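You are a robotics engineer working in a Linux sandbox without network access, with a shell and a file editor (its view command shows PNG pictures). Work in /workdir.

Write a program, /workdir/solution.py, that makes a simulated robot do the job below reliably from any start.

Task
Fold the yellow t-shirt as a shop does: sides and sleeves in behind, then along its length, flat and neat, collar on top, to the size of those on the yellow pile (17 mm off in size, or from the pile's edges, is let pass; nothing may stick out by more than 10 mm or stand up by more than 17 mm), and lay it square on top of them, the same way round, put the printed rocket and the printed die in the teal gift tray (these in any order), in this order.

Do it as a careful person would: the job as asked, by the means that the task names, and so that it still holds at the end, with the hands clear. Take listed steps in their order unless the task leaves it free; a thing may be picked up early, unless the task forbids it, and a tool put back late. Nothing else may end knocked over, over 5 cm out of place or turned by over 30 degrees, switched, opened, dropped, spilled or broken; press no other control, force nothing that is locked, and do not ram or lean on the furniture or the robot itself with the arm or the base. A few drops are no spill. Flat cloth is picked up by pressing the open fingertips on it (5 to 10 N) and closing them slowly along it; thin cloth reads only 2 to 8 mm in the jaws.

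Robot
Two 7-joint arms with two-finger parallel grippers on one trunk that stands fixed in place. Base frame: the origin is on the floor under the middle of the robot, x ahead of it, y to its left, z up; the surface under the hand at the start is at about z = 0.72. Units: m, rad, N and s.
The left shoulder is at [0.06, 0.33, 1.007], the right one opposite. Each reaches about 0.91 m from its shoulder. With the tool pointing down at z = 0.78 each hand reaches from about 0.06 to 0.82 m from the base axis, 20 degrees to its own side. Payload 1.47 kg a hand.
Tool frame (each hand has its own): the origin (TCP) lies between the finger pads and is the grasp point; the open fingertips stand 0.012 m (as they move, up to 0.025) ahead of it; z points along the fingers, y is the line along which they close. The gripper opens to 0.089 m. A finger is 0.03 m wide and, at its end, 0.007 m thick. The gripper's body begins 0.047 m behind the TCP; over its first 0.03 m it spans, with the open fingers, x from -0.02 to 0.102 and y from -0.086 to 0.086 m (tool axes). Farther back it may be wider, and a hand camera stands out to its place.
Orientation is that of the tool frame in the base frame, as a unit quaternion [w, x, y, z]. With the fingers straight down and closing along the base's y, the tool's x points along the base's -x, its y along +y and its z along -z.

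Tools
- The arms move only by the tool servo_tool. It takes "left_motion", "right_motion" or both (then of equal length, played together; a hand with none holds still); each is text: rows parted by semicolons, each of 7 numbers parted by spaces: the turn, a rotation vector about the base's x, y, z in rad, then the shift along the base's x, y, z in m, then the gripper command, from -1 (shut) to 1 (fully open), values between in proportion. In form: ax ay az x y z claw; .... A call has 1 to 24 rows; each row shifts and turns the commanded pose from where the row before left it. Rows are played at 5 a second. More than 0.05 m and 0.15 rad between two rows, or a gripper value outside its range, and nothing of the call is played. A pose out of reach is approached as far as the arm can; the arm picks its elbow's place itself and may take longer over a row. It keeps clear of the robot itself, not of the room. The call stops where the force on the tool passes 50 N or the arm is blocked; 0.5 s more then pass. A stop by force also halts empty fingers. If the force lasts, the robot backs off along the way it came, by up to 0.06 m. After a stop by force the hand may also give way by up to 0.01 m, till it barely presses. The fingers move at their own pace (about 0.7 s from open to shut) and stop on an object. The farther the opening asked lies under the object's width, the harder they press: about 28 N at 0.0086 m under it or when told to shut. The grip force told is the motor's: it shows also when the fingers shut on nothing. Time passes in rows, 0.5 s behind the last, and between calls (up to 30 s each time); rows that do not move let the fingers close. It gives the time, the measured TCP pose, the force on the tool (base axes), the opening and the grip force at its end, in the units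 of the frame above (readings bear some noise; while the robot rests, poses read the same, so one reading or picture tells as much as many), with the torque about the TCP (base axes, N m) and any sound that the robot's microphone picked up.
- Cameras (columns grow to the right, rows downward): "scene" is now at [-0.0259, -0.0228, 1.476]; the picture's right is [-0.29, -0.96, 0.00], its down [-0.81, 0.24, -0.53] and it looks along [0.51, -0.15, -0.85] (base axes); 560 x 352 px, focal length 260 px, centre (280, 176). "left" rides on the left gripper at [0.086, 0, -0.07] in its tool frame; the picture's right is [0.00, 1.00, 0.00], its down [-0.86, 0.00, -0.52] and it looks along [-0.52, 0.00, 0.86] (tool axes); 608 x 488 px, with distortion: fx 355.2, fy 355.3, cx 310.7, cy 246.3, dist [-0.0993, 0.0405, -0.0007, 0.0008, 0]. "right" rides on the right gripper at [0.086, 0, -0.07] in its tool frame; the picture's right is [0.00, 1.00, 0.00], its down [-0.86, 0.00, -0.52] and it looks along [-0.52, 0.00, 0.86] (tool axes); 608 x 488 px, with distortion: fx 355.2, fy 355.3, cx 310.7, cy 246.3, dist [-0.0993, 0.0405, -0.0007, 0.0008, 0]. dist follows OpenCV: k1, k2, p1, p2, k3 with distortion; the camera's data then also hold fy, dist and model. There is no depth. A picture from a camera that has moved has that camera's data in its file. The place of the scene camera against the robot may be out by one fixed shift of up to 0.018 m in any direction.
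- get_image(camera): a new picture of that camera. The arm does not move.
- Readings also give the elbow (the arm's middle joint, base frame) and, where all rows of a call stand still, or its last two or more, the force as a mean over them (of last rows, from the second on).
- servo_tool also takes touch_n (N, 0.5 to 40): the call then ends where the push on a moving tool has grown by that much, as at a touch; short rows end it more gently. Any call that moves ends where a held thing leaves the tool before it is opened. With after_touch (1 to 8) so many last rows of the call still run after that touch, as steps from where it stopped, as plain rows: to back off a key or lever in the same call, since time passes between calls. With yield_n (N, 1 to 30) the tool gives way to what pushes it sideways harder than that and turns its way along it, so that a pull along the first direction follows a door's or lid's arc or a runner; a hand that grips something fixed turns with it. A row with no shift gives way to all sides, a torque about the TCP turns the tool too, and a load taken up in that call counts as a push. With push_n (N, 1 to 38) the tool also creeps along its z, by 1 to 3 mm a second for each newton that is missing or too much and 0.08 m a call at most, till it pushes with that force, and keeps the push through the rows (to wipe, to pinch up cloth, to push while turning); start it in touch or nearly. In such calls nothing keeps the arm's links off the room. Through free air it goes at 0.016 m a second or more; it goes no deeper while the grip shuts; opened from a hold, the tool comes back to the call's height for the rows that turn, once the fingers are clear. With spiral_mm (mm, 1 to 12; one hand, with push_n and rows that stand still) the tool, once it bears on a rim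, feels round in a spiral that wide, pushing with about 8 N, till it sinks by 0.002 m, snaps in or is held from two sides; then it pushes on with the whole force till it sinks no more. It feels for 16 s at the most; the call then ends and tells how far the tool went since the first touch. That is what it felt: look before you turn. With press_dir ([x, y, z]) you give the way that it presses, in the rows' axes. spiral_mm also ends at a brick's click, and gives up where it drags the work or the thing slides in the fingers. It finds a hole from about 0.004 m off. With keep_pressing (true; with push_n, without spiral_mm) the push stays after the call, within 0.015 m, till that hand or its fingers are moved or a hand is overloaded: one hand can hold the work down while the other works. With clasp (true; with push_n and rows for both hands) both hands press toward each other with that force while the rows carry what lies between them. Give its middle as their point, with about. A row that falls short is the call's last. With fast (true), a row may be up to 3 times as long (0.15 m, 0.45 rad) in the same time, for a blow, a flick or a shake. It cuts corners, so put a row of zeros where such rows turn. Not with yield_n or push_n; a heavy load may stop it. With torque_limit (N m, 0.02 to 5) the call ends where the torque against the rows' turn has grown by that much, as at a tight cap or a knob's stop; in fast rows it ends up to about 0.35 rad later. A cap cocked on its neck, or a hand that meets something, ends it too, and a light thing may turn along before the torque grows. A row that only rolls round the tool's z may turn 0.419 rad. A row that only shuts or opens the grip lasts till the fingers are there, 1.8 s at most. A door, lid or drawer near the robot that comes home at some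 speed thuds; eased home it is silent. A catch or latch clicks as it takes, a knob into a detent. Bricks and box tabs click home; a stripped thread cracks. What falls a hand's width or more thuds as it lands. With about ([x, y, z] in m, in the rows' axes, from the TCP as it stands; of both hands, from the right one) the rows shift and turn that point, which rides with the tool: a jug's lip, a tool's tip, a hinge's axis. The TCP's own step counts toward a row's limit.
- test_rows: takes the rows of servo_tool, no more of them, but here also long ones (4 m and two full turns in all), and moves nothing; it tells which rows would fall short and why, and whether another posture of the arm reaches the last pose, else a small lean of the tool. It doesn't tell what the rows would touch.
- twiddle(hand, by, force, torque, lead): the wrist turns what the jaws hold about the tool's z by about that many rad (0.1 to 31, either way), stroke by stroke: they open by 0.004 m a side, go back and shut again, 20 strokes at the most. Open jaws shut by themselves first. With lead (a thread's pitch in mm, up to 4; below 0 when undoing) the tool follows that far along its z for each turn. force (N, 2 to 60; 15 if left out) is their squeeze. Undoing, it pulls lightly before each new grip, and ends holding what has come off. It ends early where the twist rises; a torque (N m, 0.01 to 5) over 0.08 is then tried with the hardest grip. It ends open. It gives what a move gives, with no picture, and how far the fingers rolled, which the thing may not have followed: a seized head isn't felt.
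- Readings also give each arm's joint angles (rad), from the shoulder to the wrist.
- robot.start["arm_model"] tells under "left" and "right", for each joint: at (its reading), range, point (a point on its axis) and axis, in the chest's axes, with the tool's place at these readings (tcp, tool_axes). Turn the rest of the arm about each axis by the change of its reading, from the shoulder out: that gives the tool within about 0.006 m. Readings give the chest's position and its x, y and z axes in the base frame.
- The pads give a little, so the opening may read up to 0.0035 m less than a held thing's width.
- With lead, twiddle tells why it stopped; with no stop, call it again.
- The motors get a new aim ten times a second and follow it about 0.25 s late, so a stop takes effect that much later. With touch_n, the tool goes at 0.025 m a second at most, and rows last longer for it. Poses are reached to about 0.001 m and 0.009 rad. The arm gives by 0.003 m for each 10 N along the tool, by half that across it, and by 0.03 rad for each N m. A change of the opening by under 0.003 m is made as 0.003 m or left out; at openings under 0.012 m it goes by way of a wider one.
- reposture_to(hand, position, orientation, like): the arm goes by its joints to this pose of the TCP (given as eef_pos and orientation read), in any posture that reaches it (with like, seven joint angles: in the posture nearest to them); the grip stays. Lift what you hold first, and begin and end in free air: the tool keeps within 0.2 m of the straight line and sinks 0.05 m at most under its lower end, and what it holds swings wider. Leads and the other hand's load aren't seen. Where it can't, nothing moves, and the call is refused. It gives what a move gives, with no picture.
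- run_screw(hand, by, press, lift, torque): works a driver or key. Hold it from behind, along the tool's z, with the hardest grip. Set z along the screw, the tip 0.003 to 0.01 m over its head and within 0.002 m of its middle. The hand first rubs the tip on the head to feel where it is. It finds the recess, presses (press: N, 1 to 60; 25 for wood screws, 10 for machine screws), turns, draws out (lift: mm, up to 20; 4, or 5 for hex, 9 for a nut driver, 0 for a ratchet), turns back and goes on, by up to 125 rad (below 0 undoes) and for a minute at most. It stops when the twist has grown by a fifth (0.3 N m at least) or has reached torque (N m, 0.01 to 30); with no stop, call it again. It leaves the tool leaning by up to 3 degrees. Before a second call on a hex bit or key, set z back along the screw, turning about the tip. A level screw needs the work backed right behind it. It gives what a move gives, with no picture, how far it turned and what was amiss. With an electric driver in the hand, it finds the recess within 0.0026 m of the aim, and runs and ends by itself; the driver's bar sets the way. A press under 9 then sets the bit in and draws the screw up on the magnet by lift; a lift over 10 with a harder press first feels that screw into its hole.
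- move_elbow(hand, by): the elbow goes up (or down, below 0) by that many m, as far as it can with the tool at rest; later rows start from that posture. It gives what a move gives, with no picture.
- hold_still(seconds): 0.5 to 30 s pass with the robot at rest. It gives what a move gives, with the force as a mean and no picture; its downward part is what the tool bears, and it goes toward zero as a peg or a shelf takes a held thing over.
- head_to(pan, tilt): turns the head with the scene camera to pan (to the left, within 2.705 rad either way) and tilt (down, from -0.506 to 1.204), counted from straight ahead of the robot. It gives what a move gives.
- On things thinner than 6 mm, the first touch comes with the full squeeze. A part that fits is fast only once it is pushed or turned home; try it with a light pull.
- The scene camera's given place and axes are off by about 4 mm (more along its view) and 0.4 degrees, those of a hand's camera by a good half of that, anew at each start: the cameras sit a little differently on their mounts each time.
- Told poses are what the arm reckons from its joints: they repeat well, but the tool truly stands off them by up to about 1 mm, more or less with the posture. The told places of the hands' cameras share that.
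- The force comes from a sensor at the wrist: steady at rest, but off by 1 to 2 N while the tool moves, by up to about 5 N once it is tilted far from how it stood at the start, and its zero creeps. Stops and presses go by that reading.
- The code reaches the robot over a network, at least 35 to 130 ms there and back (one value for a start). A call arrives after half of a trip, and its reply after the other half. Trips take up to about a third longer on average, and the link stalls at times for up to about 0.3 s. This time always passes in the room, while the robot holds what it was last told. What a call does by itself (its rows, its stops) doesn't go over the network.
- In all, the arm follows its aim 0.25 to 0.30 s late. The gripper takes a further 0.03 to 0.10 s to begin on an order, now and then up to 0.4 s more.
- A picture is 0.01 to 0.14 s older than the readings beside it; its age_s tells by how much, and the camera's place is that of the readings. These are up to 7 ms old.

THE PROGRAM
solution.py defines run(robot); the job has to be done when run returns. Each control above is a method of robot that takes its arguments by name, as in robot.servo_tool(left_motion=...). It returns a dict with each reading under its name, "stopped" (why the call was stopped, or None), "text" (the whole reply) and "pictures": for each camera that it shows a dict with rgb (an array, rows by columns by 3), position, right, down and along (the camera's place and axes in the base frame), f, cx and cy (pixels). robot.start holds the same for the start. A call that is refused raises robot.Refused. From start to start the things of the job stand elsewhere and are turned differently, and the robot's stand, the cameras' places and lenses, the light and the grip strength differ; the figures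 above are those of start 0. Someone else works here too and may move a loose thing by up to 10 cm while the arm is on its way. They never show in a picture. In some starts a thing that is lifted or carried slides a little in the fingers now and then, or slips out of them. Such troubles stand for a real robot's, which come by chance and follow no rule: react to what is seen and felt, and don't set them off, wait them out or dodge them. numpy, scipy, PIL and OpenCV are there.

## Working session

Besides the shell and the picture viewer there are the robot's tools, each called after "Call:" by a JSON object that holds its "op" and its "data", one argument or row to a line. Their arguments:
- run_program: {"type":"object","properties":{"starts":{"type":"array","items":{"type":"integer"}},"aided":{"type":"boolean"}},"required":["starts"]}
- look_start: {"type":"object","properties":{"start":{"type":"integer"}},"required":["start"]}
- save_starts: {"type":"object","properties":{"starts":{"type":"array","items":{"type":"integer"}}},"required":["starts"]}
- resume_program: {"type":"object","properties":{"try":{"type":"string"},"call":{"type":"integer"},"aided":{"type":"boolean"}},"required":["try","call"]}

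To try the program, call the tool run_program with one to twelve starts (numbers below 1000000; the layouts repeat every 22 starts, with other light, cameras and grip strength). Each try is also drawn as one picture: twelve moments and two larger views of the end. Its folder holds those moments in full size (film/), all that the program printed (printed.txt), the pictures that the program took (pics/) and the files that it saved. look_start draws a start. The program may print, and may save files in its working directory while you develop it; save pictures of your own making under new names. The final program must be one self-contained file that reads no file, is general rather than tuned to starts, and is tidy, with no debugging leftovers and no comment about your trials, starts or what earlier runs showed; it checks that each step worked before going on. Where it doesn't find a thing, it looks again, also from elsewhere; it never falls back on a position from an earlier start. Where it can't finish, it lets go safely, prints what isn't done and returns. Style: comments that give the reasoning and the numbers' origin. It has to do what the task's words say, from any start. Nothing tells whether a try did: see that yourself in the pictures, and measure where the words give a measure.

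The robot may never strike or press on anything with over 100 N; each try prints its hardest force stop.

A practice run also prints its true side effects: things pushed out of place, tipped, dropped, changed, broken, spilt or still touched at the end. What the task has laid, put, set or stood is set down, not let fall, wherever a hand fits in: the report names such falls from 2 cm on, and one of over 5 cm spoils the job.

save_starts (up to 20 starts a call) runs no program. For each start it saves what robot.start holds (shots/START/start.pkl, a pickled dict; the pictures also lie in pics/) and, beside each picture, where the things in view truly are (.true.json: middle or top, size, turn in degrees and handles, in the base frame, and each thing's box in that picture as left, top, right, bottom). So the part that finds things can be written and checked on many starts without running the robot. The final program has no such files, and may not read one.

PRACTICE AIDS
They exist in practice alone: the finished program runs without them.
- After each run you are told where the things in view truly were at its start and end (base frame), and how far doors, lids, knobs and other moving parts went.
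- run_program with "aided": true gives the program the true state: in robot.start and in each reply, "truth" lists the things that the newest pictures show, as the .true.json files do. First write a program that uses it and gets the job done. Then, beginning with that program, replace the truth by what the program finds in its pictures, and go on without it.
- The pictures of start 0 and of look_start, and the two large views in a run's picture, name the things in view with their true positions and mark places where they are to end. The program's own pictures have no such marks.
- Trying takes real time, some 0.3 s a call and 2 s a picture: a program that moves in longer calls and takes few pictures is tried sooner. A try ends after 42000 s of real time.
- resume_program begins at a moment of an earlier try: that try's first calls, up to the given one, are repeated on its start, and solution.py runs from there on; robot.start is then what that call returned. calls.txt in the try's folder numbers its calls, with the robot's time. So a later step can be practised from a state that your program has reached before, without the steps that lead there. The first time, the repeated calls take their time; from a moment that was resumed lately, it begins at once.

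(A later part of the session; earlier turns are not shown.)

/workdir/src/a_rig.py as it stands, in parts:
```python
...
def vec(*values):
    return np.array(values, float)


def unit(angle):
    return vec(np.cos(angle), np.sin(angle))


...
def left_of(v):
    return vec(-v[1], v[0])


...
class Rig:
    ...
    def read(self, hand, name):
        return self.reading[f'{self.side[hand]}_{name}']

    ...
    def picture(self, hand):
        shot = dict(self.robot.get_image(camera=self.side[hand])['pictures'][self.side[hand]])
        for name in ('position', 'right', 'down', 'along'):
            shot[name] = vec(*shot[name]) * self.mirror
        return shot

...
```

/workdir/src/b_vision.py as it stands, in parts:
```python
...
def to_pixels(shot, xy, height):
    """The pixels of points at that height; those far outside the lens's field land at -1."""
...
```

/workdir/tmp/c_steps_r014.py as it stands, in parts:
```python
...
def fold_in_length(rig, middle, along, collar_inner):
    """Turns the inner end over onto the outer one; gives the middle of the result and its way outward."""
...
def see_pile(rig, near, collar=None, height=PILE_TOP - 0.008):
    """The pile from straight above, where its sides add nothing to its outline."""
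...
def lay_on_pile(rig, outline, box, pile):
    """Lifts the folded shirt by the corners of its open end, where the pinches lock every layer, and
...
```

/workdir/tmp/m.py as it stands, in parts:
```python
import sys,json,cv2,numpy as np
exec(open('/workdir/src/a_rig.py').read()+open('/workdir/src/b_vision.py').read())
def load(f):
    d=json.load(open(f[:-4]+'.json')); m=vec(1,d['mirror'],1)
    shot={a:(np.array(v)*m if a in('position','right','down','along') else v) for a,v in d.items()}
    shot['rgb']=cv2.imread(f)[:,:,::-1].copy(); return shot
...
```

```bash
cd /workdir && python3 tmp/ov.py tmp/a.png 014 18,22,51,33,63,14 see_package:0,see_package:1,onto_pile-see_pile:1,slide_pile-see_pile:-1 0.17 300
```

```text
(no output)
```

View /workdir/tmp/a.png

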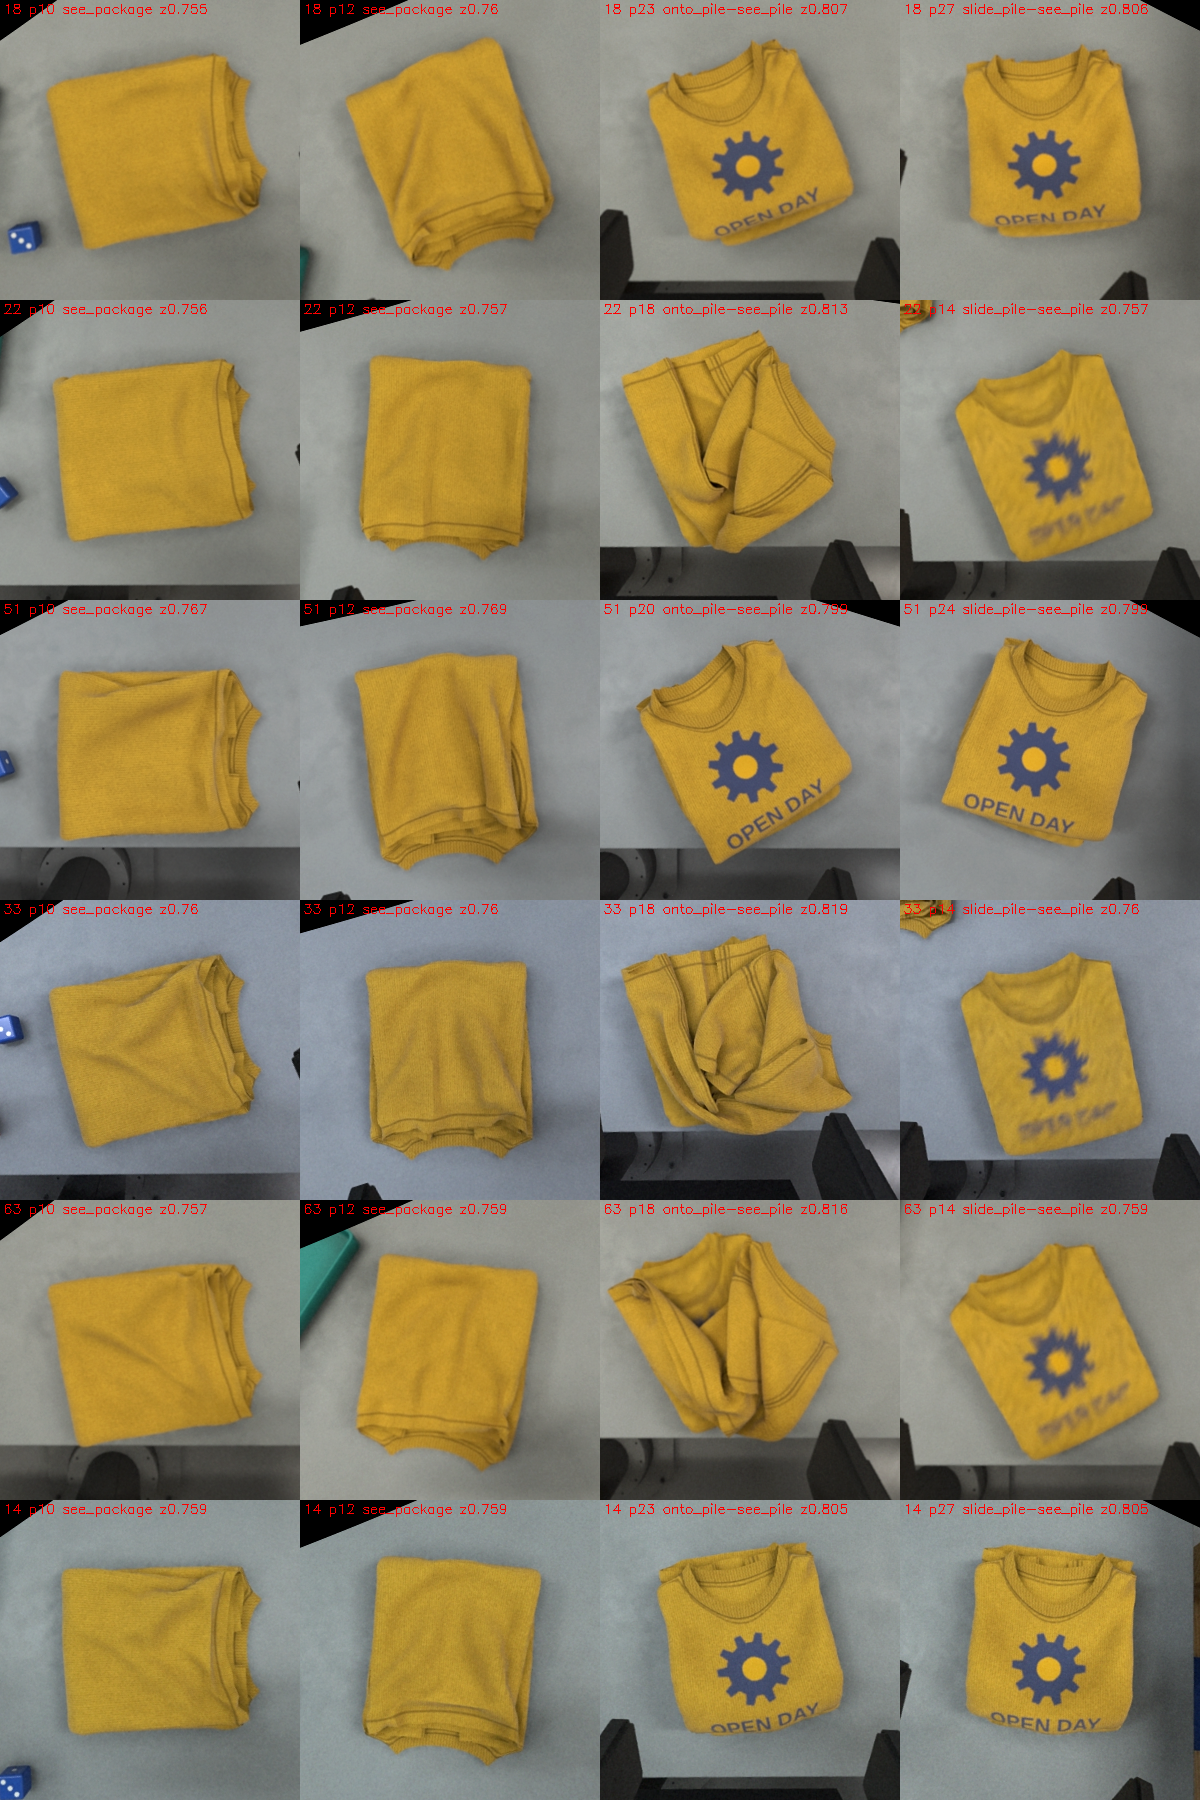

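```bash
cd /workdir && python3 tmp/ov.py tmp/b.png 014 2,26,60,39,47,9 see_package:0,see_package:1,onto_pile-see_pile:1,slide_pile-see_pile:-1 0.17 300; cat tmp/pf.py; python3 tmp/pf.py 014 18,22,51,33,63,14,2,26,60,39,47,9 lay_on_pile
```

```text
import sys,re
run=sys.argv[1]
for s in sys.argv[2].split(','):
    L=open(f'/workdir/runs/{run}_start{s}/log.txt').read().split('\n')
    print('==',s)
    seq=[]
    for i,l in enumerate(L):
        m=re.match(r'\s*([\d.]+)\s+(\d+) (\S+) n=(\d+)',l)
        if m and m.group(3).endswith('pinch'):
            w=m.group(3).split('.')
            step=[x for x in w if x in('take_fold_line','turn_over','fold_second_side','fold_in_length','swing_round','lay_on_pile')][-1]
            v=[]
            for k in L[i+1:i+3]:
                mm=re.match(r'\s+([io]) \[(.*?)\] F=\[(.*?)\] o=([\d.e-]+)',k)
                if mm: v.append((float(mm.group(2).split()[2]),float(mm.group(3).split(',')[2]),float(mm.group(4))))
                else: break
            seq.append((step,v))
    for j,(step,v) in enumerate(seq):
        if j and v[0][2]<0.012 and seq[j-1][1][0][2]>0.02 and step in sys.argv[3]:
            p=seq[j-1][1]
            print('   %-16s'%step,' | '.join('h%2.0f F%4.1f -> h%2.0f F%4.1f o%.1f'%(1000*a[0],a[1],1000*b[0],b[1],1000*b[2]) for a,b in zip(p,v)))
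== 18
   lay_on_pile      h 6 F 8.2 -> h 9 F 5.6 o6.4 | h 6 F 5.2 -> h 6 F 3.9 o6.9
== 22
   lay_on_pile      h10 F 5.1 -> h 7 F 3.5 o7.2 | h10 F 9.4 -> h10 F 4.1 o7.9
== 51
   lay_on_pile      h 5 F 5.8 -> h 8 F 4.8 o2.1 | h 6 F 6.1 -> h 9 F 4.6 o6.9
   lay_on_pile      h 6 F 7.1 -> h 7 F 3.5 o6.0 | h 6 F 4.2 -> h 8 F 3.8 o8.1
   lay_on_pile      h 5 F 8.2 -> h 7 F 3.8 o6.0 | h 6 F 6.6 -> h 7 F 3.3 o6.9
== 33
   lay_on_pile      h10 F 7.0 -> h 7 F 3.9 o3.6 | h10 F 7.6 -> h 9 F 5.8 o4.3
== 63
   lay_on_pile      h 7 F 8.3 -> h 9 F 3.1 o4.0 | h 6 F 8.6 -> h 8 F 1.1 o3.2
== 14
   lay_on_pile      h 7 F 7.4 -> h 8 F 6.0 o5.5 | h 7 F 8.8 -> h 7 F 5.0 o6.8
== 2
   lay_on_pile      h 7 F 8.0 -> h 7 F 5.6 o6.8 | h 7 F 8.2 -> h 6 F 4.9 o5.2
== 26
   lay_on_pile      h11 F 5.2 -> h 9 F 5.0 o4.4 | h10 F 8.4 -> h 8 F 4.2 o6.8
== 60
   lay_on_pile      h 6 F 6.3 -> h 8 F 5.2 o6.0 | h 5 F11.1 -> h 8 F 1.3 o2.7
   lay_on_pile      h 5 F 7.5 -> h 7 F 3.5 o3.6 | h 5 F 7.0 -> h 6 F 2.5 o2.4
   lay_on_pile      h 9 F 9.8 -> h31 F 1.1 o3.6 | h 9 F 6.8 -> h31 F-0.2 o2.4
== 39
   lay_on_pile      h10 F 5.1 -> h 9 F 4.9 o6.5 | h 9 F 6.6 -> h 8 F 5.3 o6.0
== 47
   lay_on_pile      h 6 F 5.4 -> h 8 F 4.2 o3.2 | h 5 F 6.8 -> h 7 F 2.4 o4.0
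== 9
   lay_on_pile      h 7 F 7.5 -> h11 F 7.4 o6.4 | h 8 F 8.1 -> h10 F 5.7 o7.2
```

View /workdir/tmp/b.png

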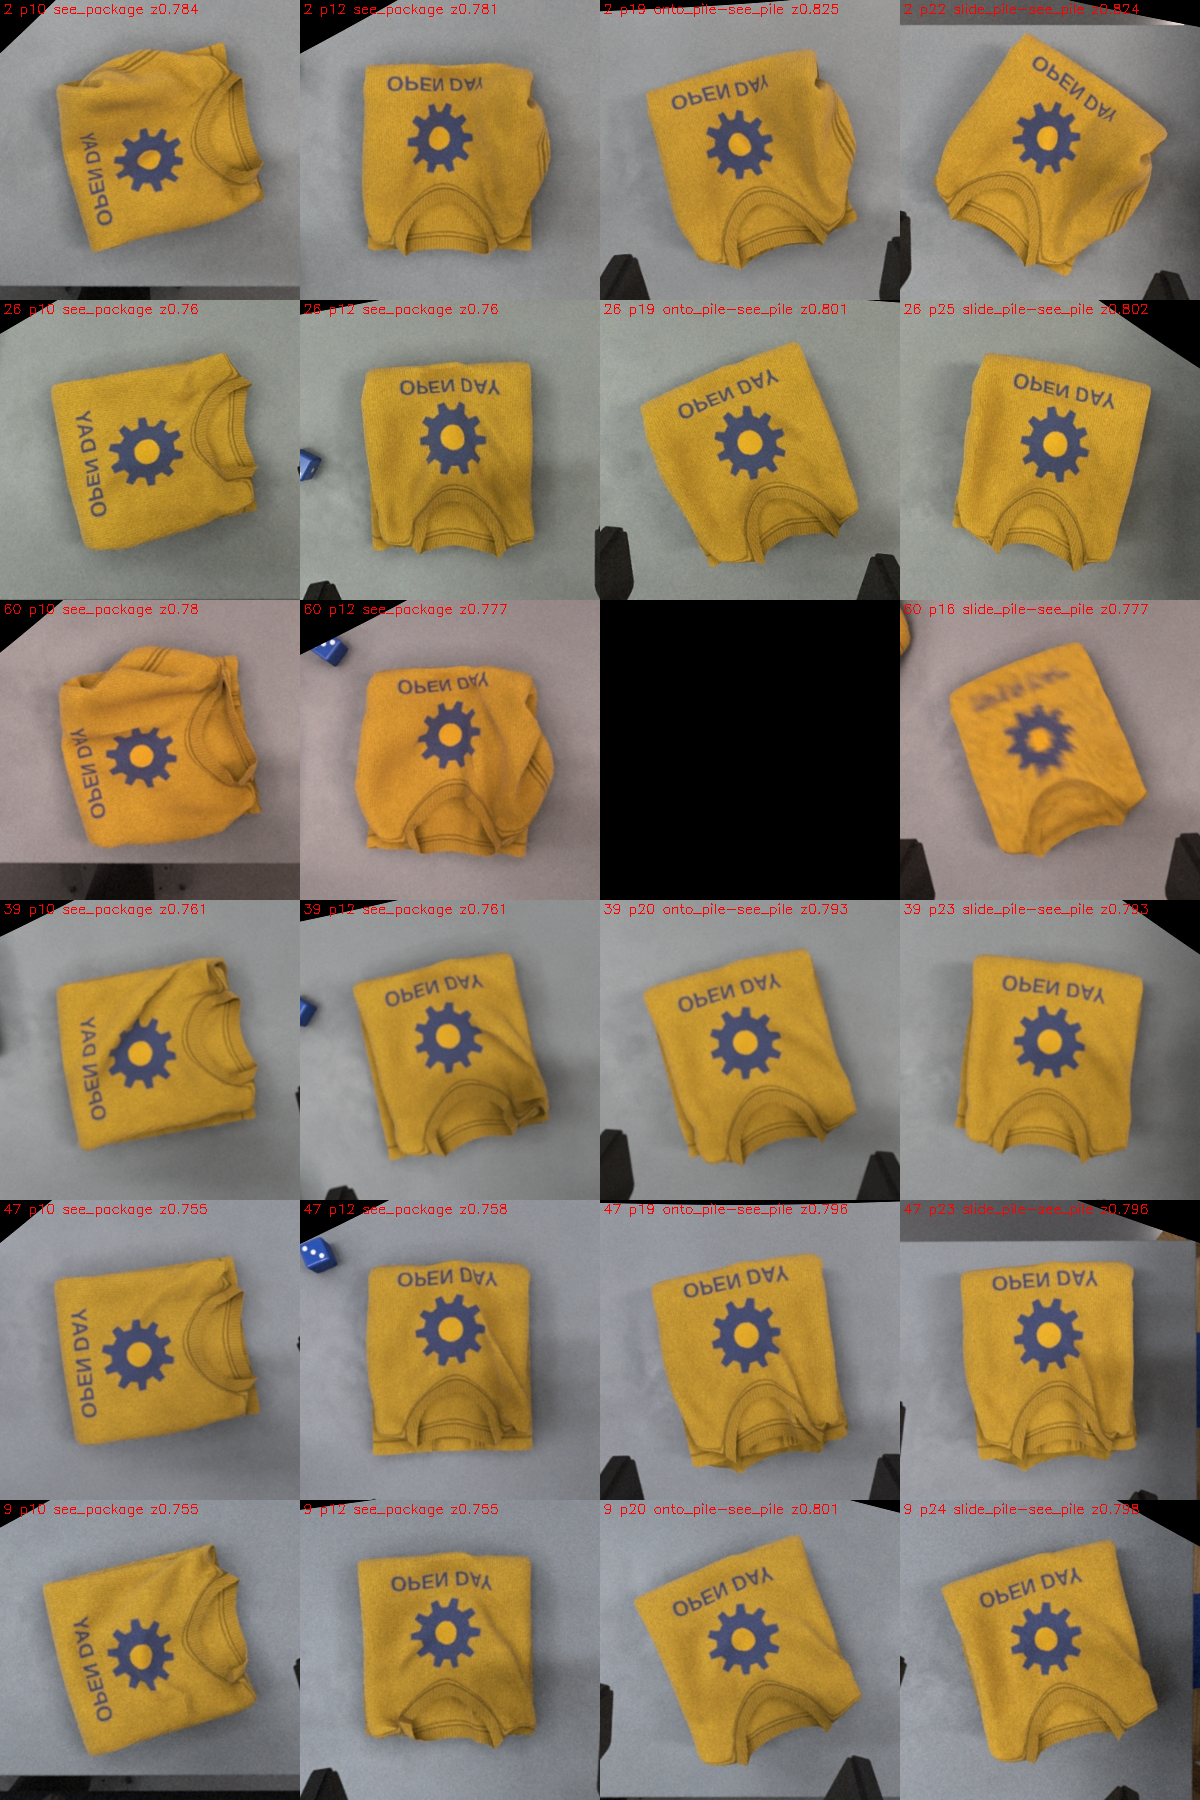

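```bash
cd /workdir && ls runs/014_start18/ runs/014_start18/film runs/014_start18/pics | head -120; python3 - <<'E'
import json,glob
f=sorted(glob.glob('/workdir/runs/014_start18/p*see_pile.json'))[-1]
print(json.dumps(json.load(open(f))['truth'],indent=0)[:2500].replace('\n',' '))
E
```

```text
runs/014_start18/:
calls.txt
film
film.png
log.txt
p01_shirt_onto_pile.json
p01_shirt_onto_pile.png
p02_shirt_onto_pile.json
p02_shirt_onto_pile.png
p03_shirt_onto_pile.json
p03_shirt_onto_pile.png
p04_shirt_onto_pile.json
p04_shirt_onto_pile.png
p05_shirt_onto_pile-turn_over-take_fold_line-seen_at.json
p05_shirt_onto_pile-turn_over-take_fold_line-seen_at.png
p06_shirt_onto_pile-fold_second_side.json
p06_shirt_onto_pile-fold_second_side.png
p07_shirt_onto_pile-fold_in_length.json
p07_shirt_onto_pile-fold_in_length.png
p08_shirt_onto_pile-fold_in_length.json
p08_shirt_onto_pile-fold_in_length.png
p09_shirt_onto_pile-fold_in_length.json
p09_shirt_onto_pile-fold_in_length.png
p10_shirt_onto_pile-onto_pile-see_package.json
p10_shirt_onto_pile-onto_pile-see_package.png
p11_shirt_onto_pile-onto_pile-see_pile.json
p11_shirt_onto_pile-onto_pile-see_pile.png
p12_shirt_onto_pile-onto_pile-see_package.json
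p12_shirt_onto_pile-onto_pile-see_package.png
p13_shirt_onto_pile-onto_pile-slide_pile-see_pile.json
p13_shirt_onto_pile-onto_pile-slide_pile-see_pile.png
p14_shirt_onto_pile-onto_pile-slide_pile-see_pile.json
p14_shirt_onto_pile-onto_pile-slide_pile-see_pile.png
p15_shirt_onto_pile-onto_pile-slide_pile-see_pile.json
p15_shirt_onto_pile-onto_pile-slide_pile-see_pile.png
p16_shirt_onto_pile-onto_pile-slide_pile-see_pile.json
p16_shirt_onto_pile-onto_pile-slide_pile-see_pile.png
p17_shirt_onto_pile-onto_pile-slide_pile-see_pile.json
p17_shirt_onto_pile-onto_pile-slide_pile-see_pile.png
p18_shirt_onto_pile-onto_pile-slide_pile-see_pile.json
p18_shirt_onto_pile-onto_pile-slide_pile-see_pile.png
p19_shirt_onto_pile-onto_pile-slide_pile-see_pile.json
p19_shirt_onto_pile-onto_pile-slide_pile-see_pile.png
p20_shirt_onto_pile-onto_pile-lay_on_pile.json
p20_shirt_onto_pile-onto_pile-lay_on_pile.png
p21_shirt_onto_pile-onto_pile-lay_on_pile.json
p21_shirt_onto_pile-onto_pile-lay_on_pile.png
p22_shirt_onto_pile-onto_pile-lay_on_pile.json
p22_shirt_onto_pile-onto_pile-lay_on_pile.png
p23_shirt_onto_pile-onto_pile-see_pile.json
p23_shirt_onto_pile-onto_pile-see_pile.png
p24_shirt_onto_pile-onto_pile-slide_pile-see_pile.json
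p24_shirt_onto_pile-onto_pile-slide_pile-see_pile.png
p25_shirt_onto_pile-onto_pile-slide_pile-see_pile.json
p25_shirt_onto_pile-onto_pile-slide_pile-see_pile.png
p26_shirt_onto_pile-onto_pile-slide_pile-see_pile.json
p26_shirt_onto_pile-onto_pile-slide_pile-see_pile.png
p27_shirt_onto_pile-onto_pile-slide_pile-see_pile.json
p27_shirt_onto_pile-onto_pile-slide_pile-see_pile.png
p28_fill_tray-find.json
p28_fill_tray-find.png
p29_fill_tray-find.json
p29_fill_tray-find.png
p30_fill_tray-find.json
p30_fill_tray-find.png
p31_fill_tray-put_in_tray.json
p31_fill_tray-put_in_tray.png
p32_fill_tray-find.json
p32_fill_tray-find.png
p33_fill_tray-find.json
p33_fill_tray-find.png
p34_fill_tray-find.json
p34_fill_tray-find.png
p35_fill_tray-put_in_tray.json
p35_fill_tray-put_in_tray.png
p36_fill_tray-find.json
p36_fill_tray-find.png
p37_fill_tray-find.json
p37_fill_tray-find.png
p38_fill_tray-find.json
p38_fill_tray-find.png
pics
printed.txt
solution.py

runs/014_start18/film:
00_0s.png
01_26s.png
02_47s.png
03_70s.png
04_96s.png
05_118s.png
06_151s.png
07_183s.png
08_235s.png
09_298s.png
10_350s.png
11_410s.png

runs/014_start18/pics:
000_left.json
000_left.png
000_right.json
000_right.png
000_scene.json
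000_scene.png
004_left.json
004_left.png
005_right.json
005_right.png
007_left.json
007_left.png
008_right.json
008_right.png
021_right.json
021_right.png
038_right.json
038_right.png
052_right.json
052_right.png
[ { "name": "yellow t-shirt", "centre": [ 0.463, -0.545, 0.777 ], "corners": [ [ 0.378, -0.467, 0.772 ], [ 0.392, -0.647, 0.77 ], [ 0.58, -0.603, 0.763 ], [ 0.561, -0.446, 0.771 ] ], "top_z": 0.806, "own_corners": [ [ 0.567, -0.501, 0.772 ], [ 0.561, -0.556, 0.772 ], [ 0.467, -0.515, 0.766 ], [ 0.47, -0.597, 0.777 ] ], "lies_open": 0.25, "neck": [ 0.562, -0.532, 0.774 ] }, { "name": "printed rocket", "centre": [ 0.262, 0.197, 0.751 ], "size": [ 0.037, 0.041, 0.062 ], "yaw": 175.0, "tilt": 0, "foot_top_z": [ 0.72, 0.782 ] }, { "name": "teal gift tray", "top": [ 0.453, 0.156, 0.724 ], "size": [ 0.1, 0.14 ], "yaw": -103.0 }, { "name": "printed die", "centre": [ 0.341, 0.052, 0.734 ], "size": [ 0.028, 0.028, 0.028 ], "yaw": -80.0, "tilt": 0, "foot_top_z": [ 0.72, 0.748 ] }, { "name": "folded yellow t-shirt", "centre": [ 0.469, -0.55, 0.751 ], "size": [ 0.189, 0.229, 0.021 ], "yaw": -84.0, "tilt": 0, "foot_top_z": [ 0.741, 0.762 ] }, { "name": "folded yellow t-shirt", "centre": [ 0.478, -0.546, 0.73 ], "size": [ 0.189, 0.229, 0.021 ], "yaw": -86.0, "tilt": 0, "foot_top_z": [ 0.718, 0.742 ] }, { "name": "teal gift tray", "centre": [ 0.453, 0.156, 0.735 ], "size": [ 0.11, 0.15, 0.03 ], "yaw": -103.0, "tilt": 0, "foot_top_z": [ 0.72, 0.75 ] } ]
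```

View /workdir/runs/014_start18/film.png

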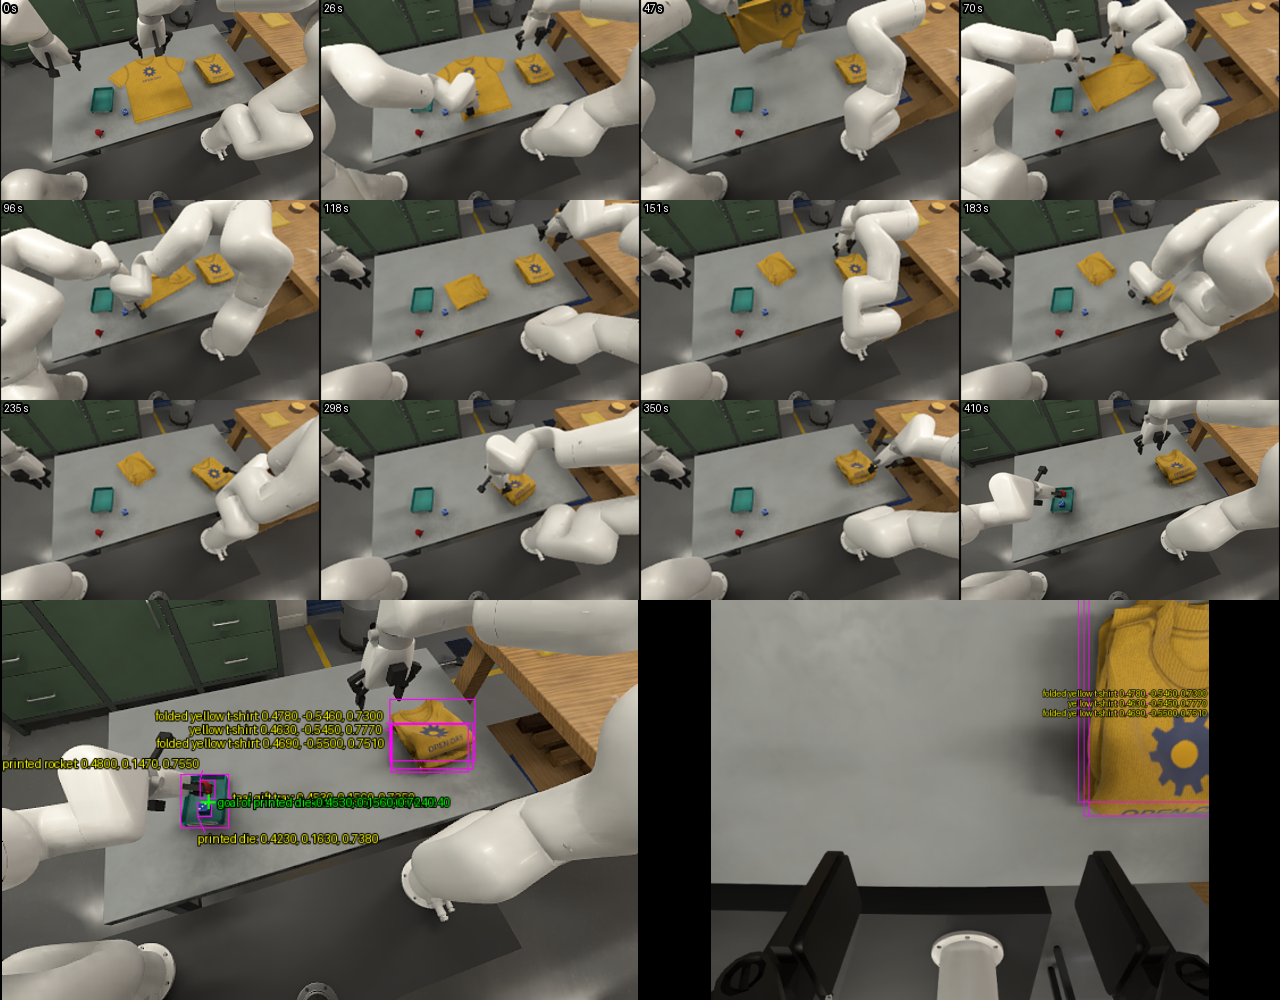

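```bash
cd /workdir && python3 - <<'E'
import glob,cv2,numpy as np
rows=[]
for s in (18,14,51,22,33,63):
    fs=sorted(glob.glob(f'runs/014_start{s}/p*lay_on_pile.png'))[-3:]
    rows.append(np.hstack([cv2.putText(cv2.resize(cv2.imread(f),(400,321)),str(s),(5,20),0,.7,(0,0,255),2) for f in fs]))
cv2.imwrite('tmp/a.png',np.vstack(rows))
E
grep -n "lay_on_pile" runs/014_start18/log.txt | cut -c1-200
```

```text
292:265.4 4785 shirt_onto_pile.onto_pile.lay_on_pile.hover.travel n=10
295:267.1 4791 shirt_onto_pile.onto_pile.lay_on_pile.hover n=5
298:268.9 4859 shirt_onto_pile.onto_pile.lay_on_pile.pinch n=2
301:270.1 4933 shirt_onto_pile.onto_pile.lay_on_pile.pinch n=3
304:272.1 5101 shirt_onto_pile.onto_pile.lay_on_pile.pinch n=7
307:273.7 5223 shirt_onto_pile.onto_pile.lay_on_pile.pinch n=2
310:275.2 5318 shirt_onto_pile.onto_pile.lay_on_pile.carry n=3
313:PIC p20_shirt_onto_pile-onto_pile-lay_on_pile ('yellow t', [0.64, -0.073, 0.751], None, 0.824) ('folded y', [0.386, -0.362, 0.751], -69.0, None) ('folded y', [0.394, -0.36, 0.73], -71.0, None)
314:PIC p21_shirt_onto_pile-onto_pile-lay_on_pile ('yellow t', [0.639, -0.073, 0.751], None, 0.824) ('folded y', [0.386, -0.362, 0.751], -69.0, None) ('folded y', [0.394, -0.36, 0.73], -71.0, None)
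315:281.7 5701 shirt_onto_pile.onto_pile.lay_on_pile.carry n=24
318:PIC p22_shirt_onto_pile-onto_pile-lay_on_pile ('yellow t', [0.287, -0.395, 0.894], None, 1.003) ('folded y', [0.386, -0.362, 0.751], -69.0, None) ('folded y', [0.394, -0.36, 0.73], -71.0, None)
319:286.1 5973 shirt_onto_pile.onto_pile.lay_on_pile.carry n=14
322:287.7 6049 shirt_onto_pile.onto_pile.lay_on_pile.let_go n=5
325:289.5 6070 shirt_onto_pile.onto_pile.lay_on_pile.let_go.rise n=2
```

View /workdir/tmp/a.png

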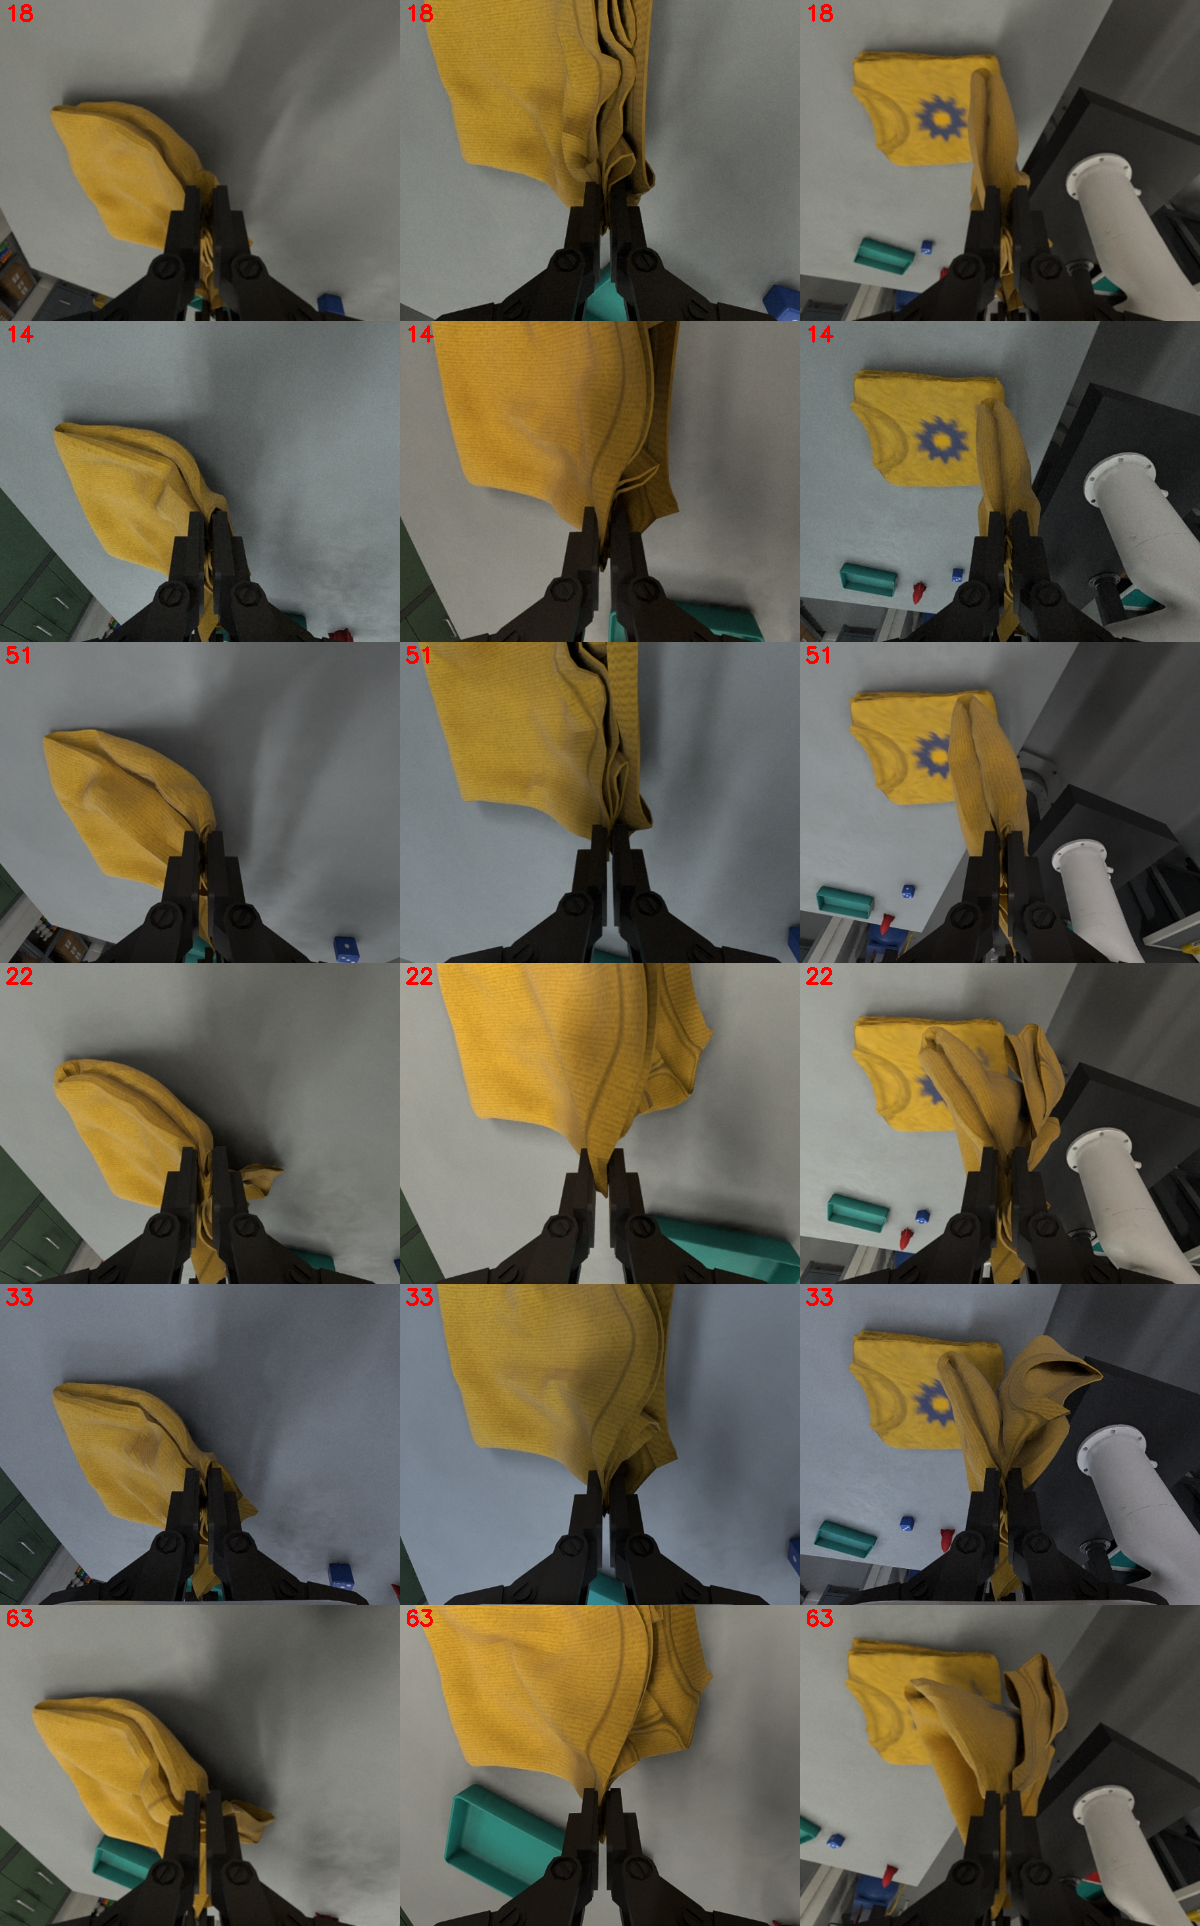

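```bash
cd /workdir && python3 - <<'E'
import glob,cv2,numpy as np,json,re
exec(open('/workdir/src/a_rig.py').read()+open('/workdir/src/b_vision.py').read())
rows=[]
for s in (2,60,26,39,47,9):
    fs=sorted(glob.glob(f'runs/014_start{s}/p*fold_in_length.png'))
    d=json.load(open(fs[0][:-4]+'.json')); m=vec(1,d['mirror'],1)
    shot={a:(np.array(v)*m if a in('position','right','down','along') else v) for a,v in d.items()}
    L=open(f'runs/014_start{s}/log.txt').read().split('\n')
    i=[k for k,l in enumerate(L) if 'fold_in_length.pinch' in l][0]
    ps=[np.array(re.search(r'\[(.*?)\]',L[i+j]).group(1).split(),float) for j in (1,2)]
    c=(ps[0][:2]+ps[1][:2])/2+vec(0,-0.07); half=.14; px=400
    u=np.linspace(half,-half,px); g=np.stack([c[0]+u[:,None]+0*u[None],c[1]+u[None]+0*u[:,None]],-1)
    im=cv2.remap(cv2.imread(fs[0]),to_pixels(shot,g,0.008),None,cv2.INTER_LINEAR)
    im=np.clip(im*(150/max(np.percentile(im,70),1)),0,255).astype(np.uint8)
    for p in ps:
        a=unit(p[3]); b=left_of(a)
        for sg in (1,-1):
            pts=np.array([p[:2]+a*.015*i+b*sg*(0.0235+j*.007) for i,j in((1,0),(1,1),(-1,1),(-1,0))])
            pp=np.stack([(c[1]+half-pts[:,1]),(c[0]+half-pts[:,0])],1)/(2*half)*px
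            cv2.polylines(im,[pp.astype(np.int32)],True,(0,0,255),1)
    cv2.putText(im,str(s),(5,20),0,.7,(0,0,255),2)
    rows.append(np.hstack([im]+[cv2.resize(cv2.imread(f),(498,400)) for f in fs[1:3]]))
cv2.imwrite('tmp/a.png',np.vstack(rows[:3])); cv2.imwrite('tmp/b.png',np.vstack(rows[3:]))
E
python3 tmp/pf.py 014 2,60,26,39,47,9,18,22,51 fold_in_length
```

```text
== 2
   fold_in_length   h 6 F 8.2 -> h 5 F 4.5 o3.6 | h 5 F 6.1 -> h 5 F 6.5 o5.7
== 60
   fold_in_length   h 5 F10.1 -> h 4 F 6.0 o3.2 | h 4 F 6.8 -> h 5 F 5.7 o4.8
== 26
   fold_in_length   h 4 F 9.5 -> h 7 F 5.8 o4.4 | h 2 F 9.2 -> h 5 F 5.3 o4.7
== 39
   fold_in_length   h 4 F 8.8 -> h 6 F 5.2 o4.8 | h 1 F 5.9 -> h 5 F 5.1 o3.6
== 47
   fold_in_length   h 5 F 8.5 -> h 6 F 6.9 o4.0 | h 3 F 7.1 -> h 5 F 6.4 o4.0
== 9
   fold_in_length   h 6 F 8.2 -> h 5 F 5.3 o6.1 | h 5 F 8.9 -> h 7 F 8.0 o4.5
== 18
   fold_in_length   h 6 F10.2 -> h 4 F 4.4 o6.0 | h 5 F 5.8 -> h 4 F 6.2 o4.3
== 22
   fold_in_length   h 4 F 7.1 -> h 5 F 5.7 o4.3 | h 3 F 8.3 -> h 5 F 4.9 o6.5
== 51
   fold_in_length   h 5 F 9.0 -> h 4 F 5.5 o3.9 | h 4 F 6.4 -> h 5 F 5.8 o3.3
```

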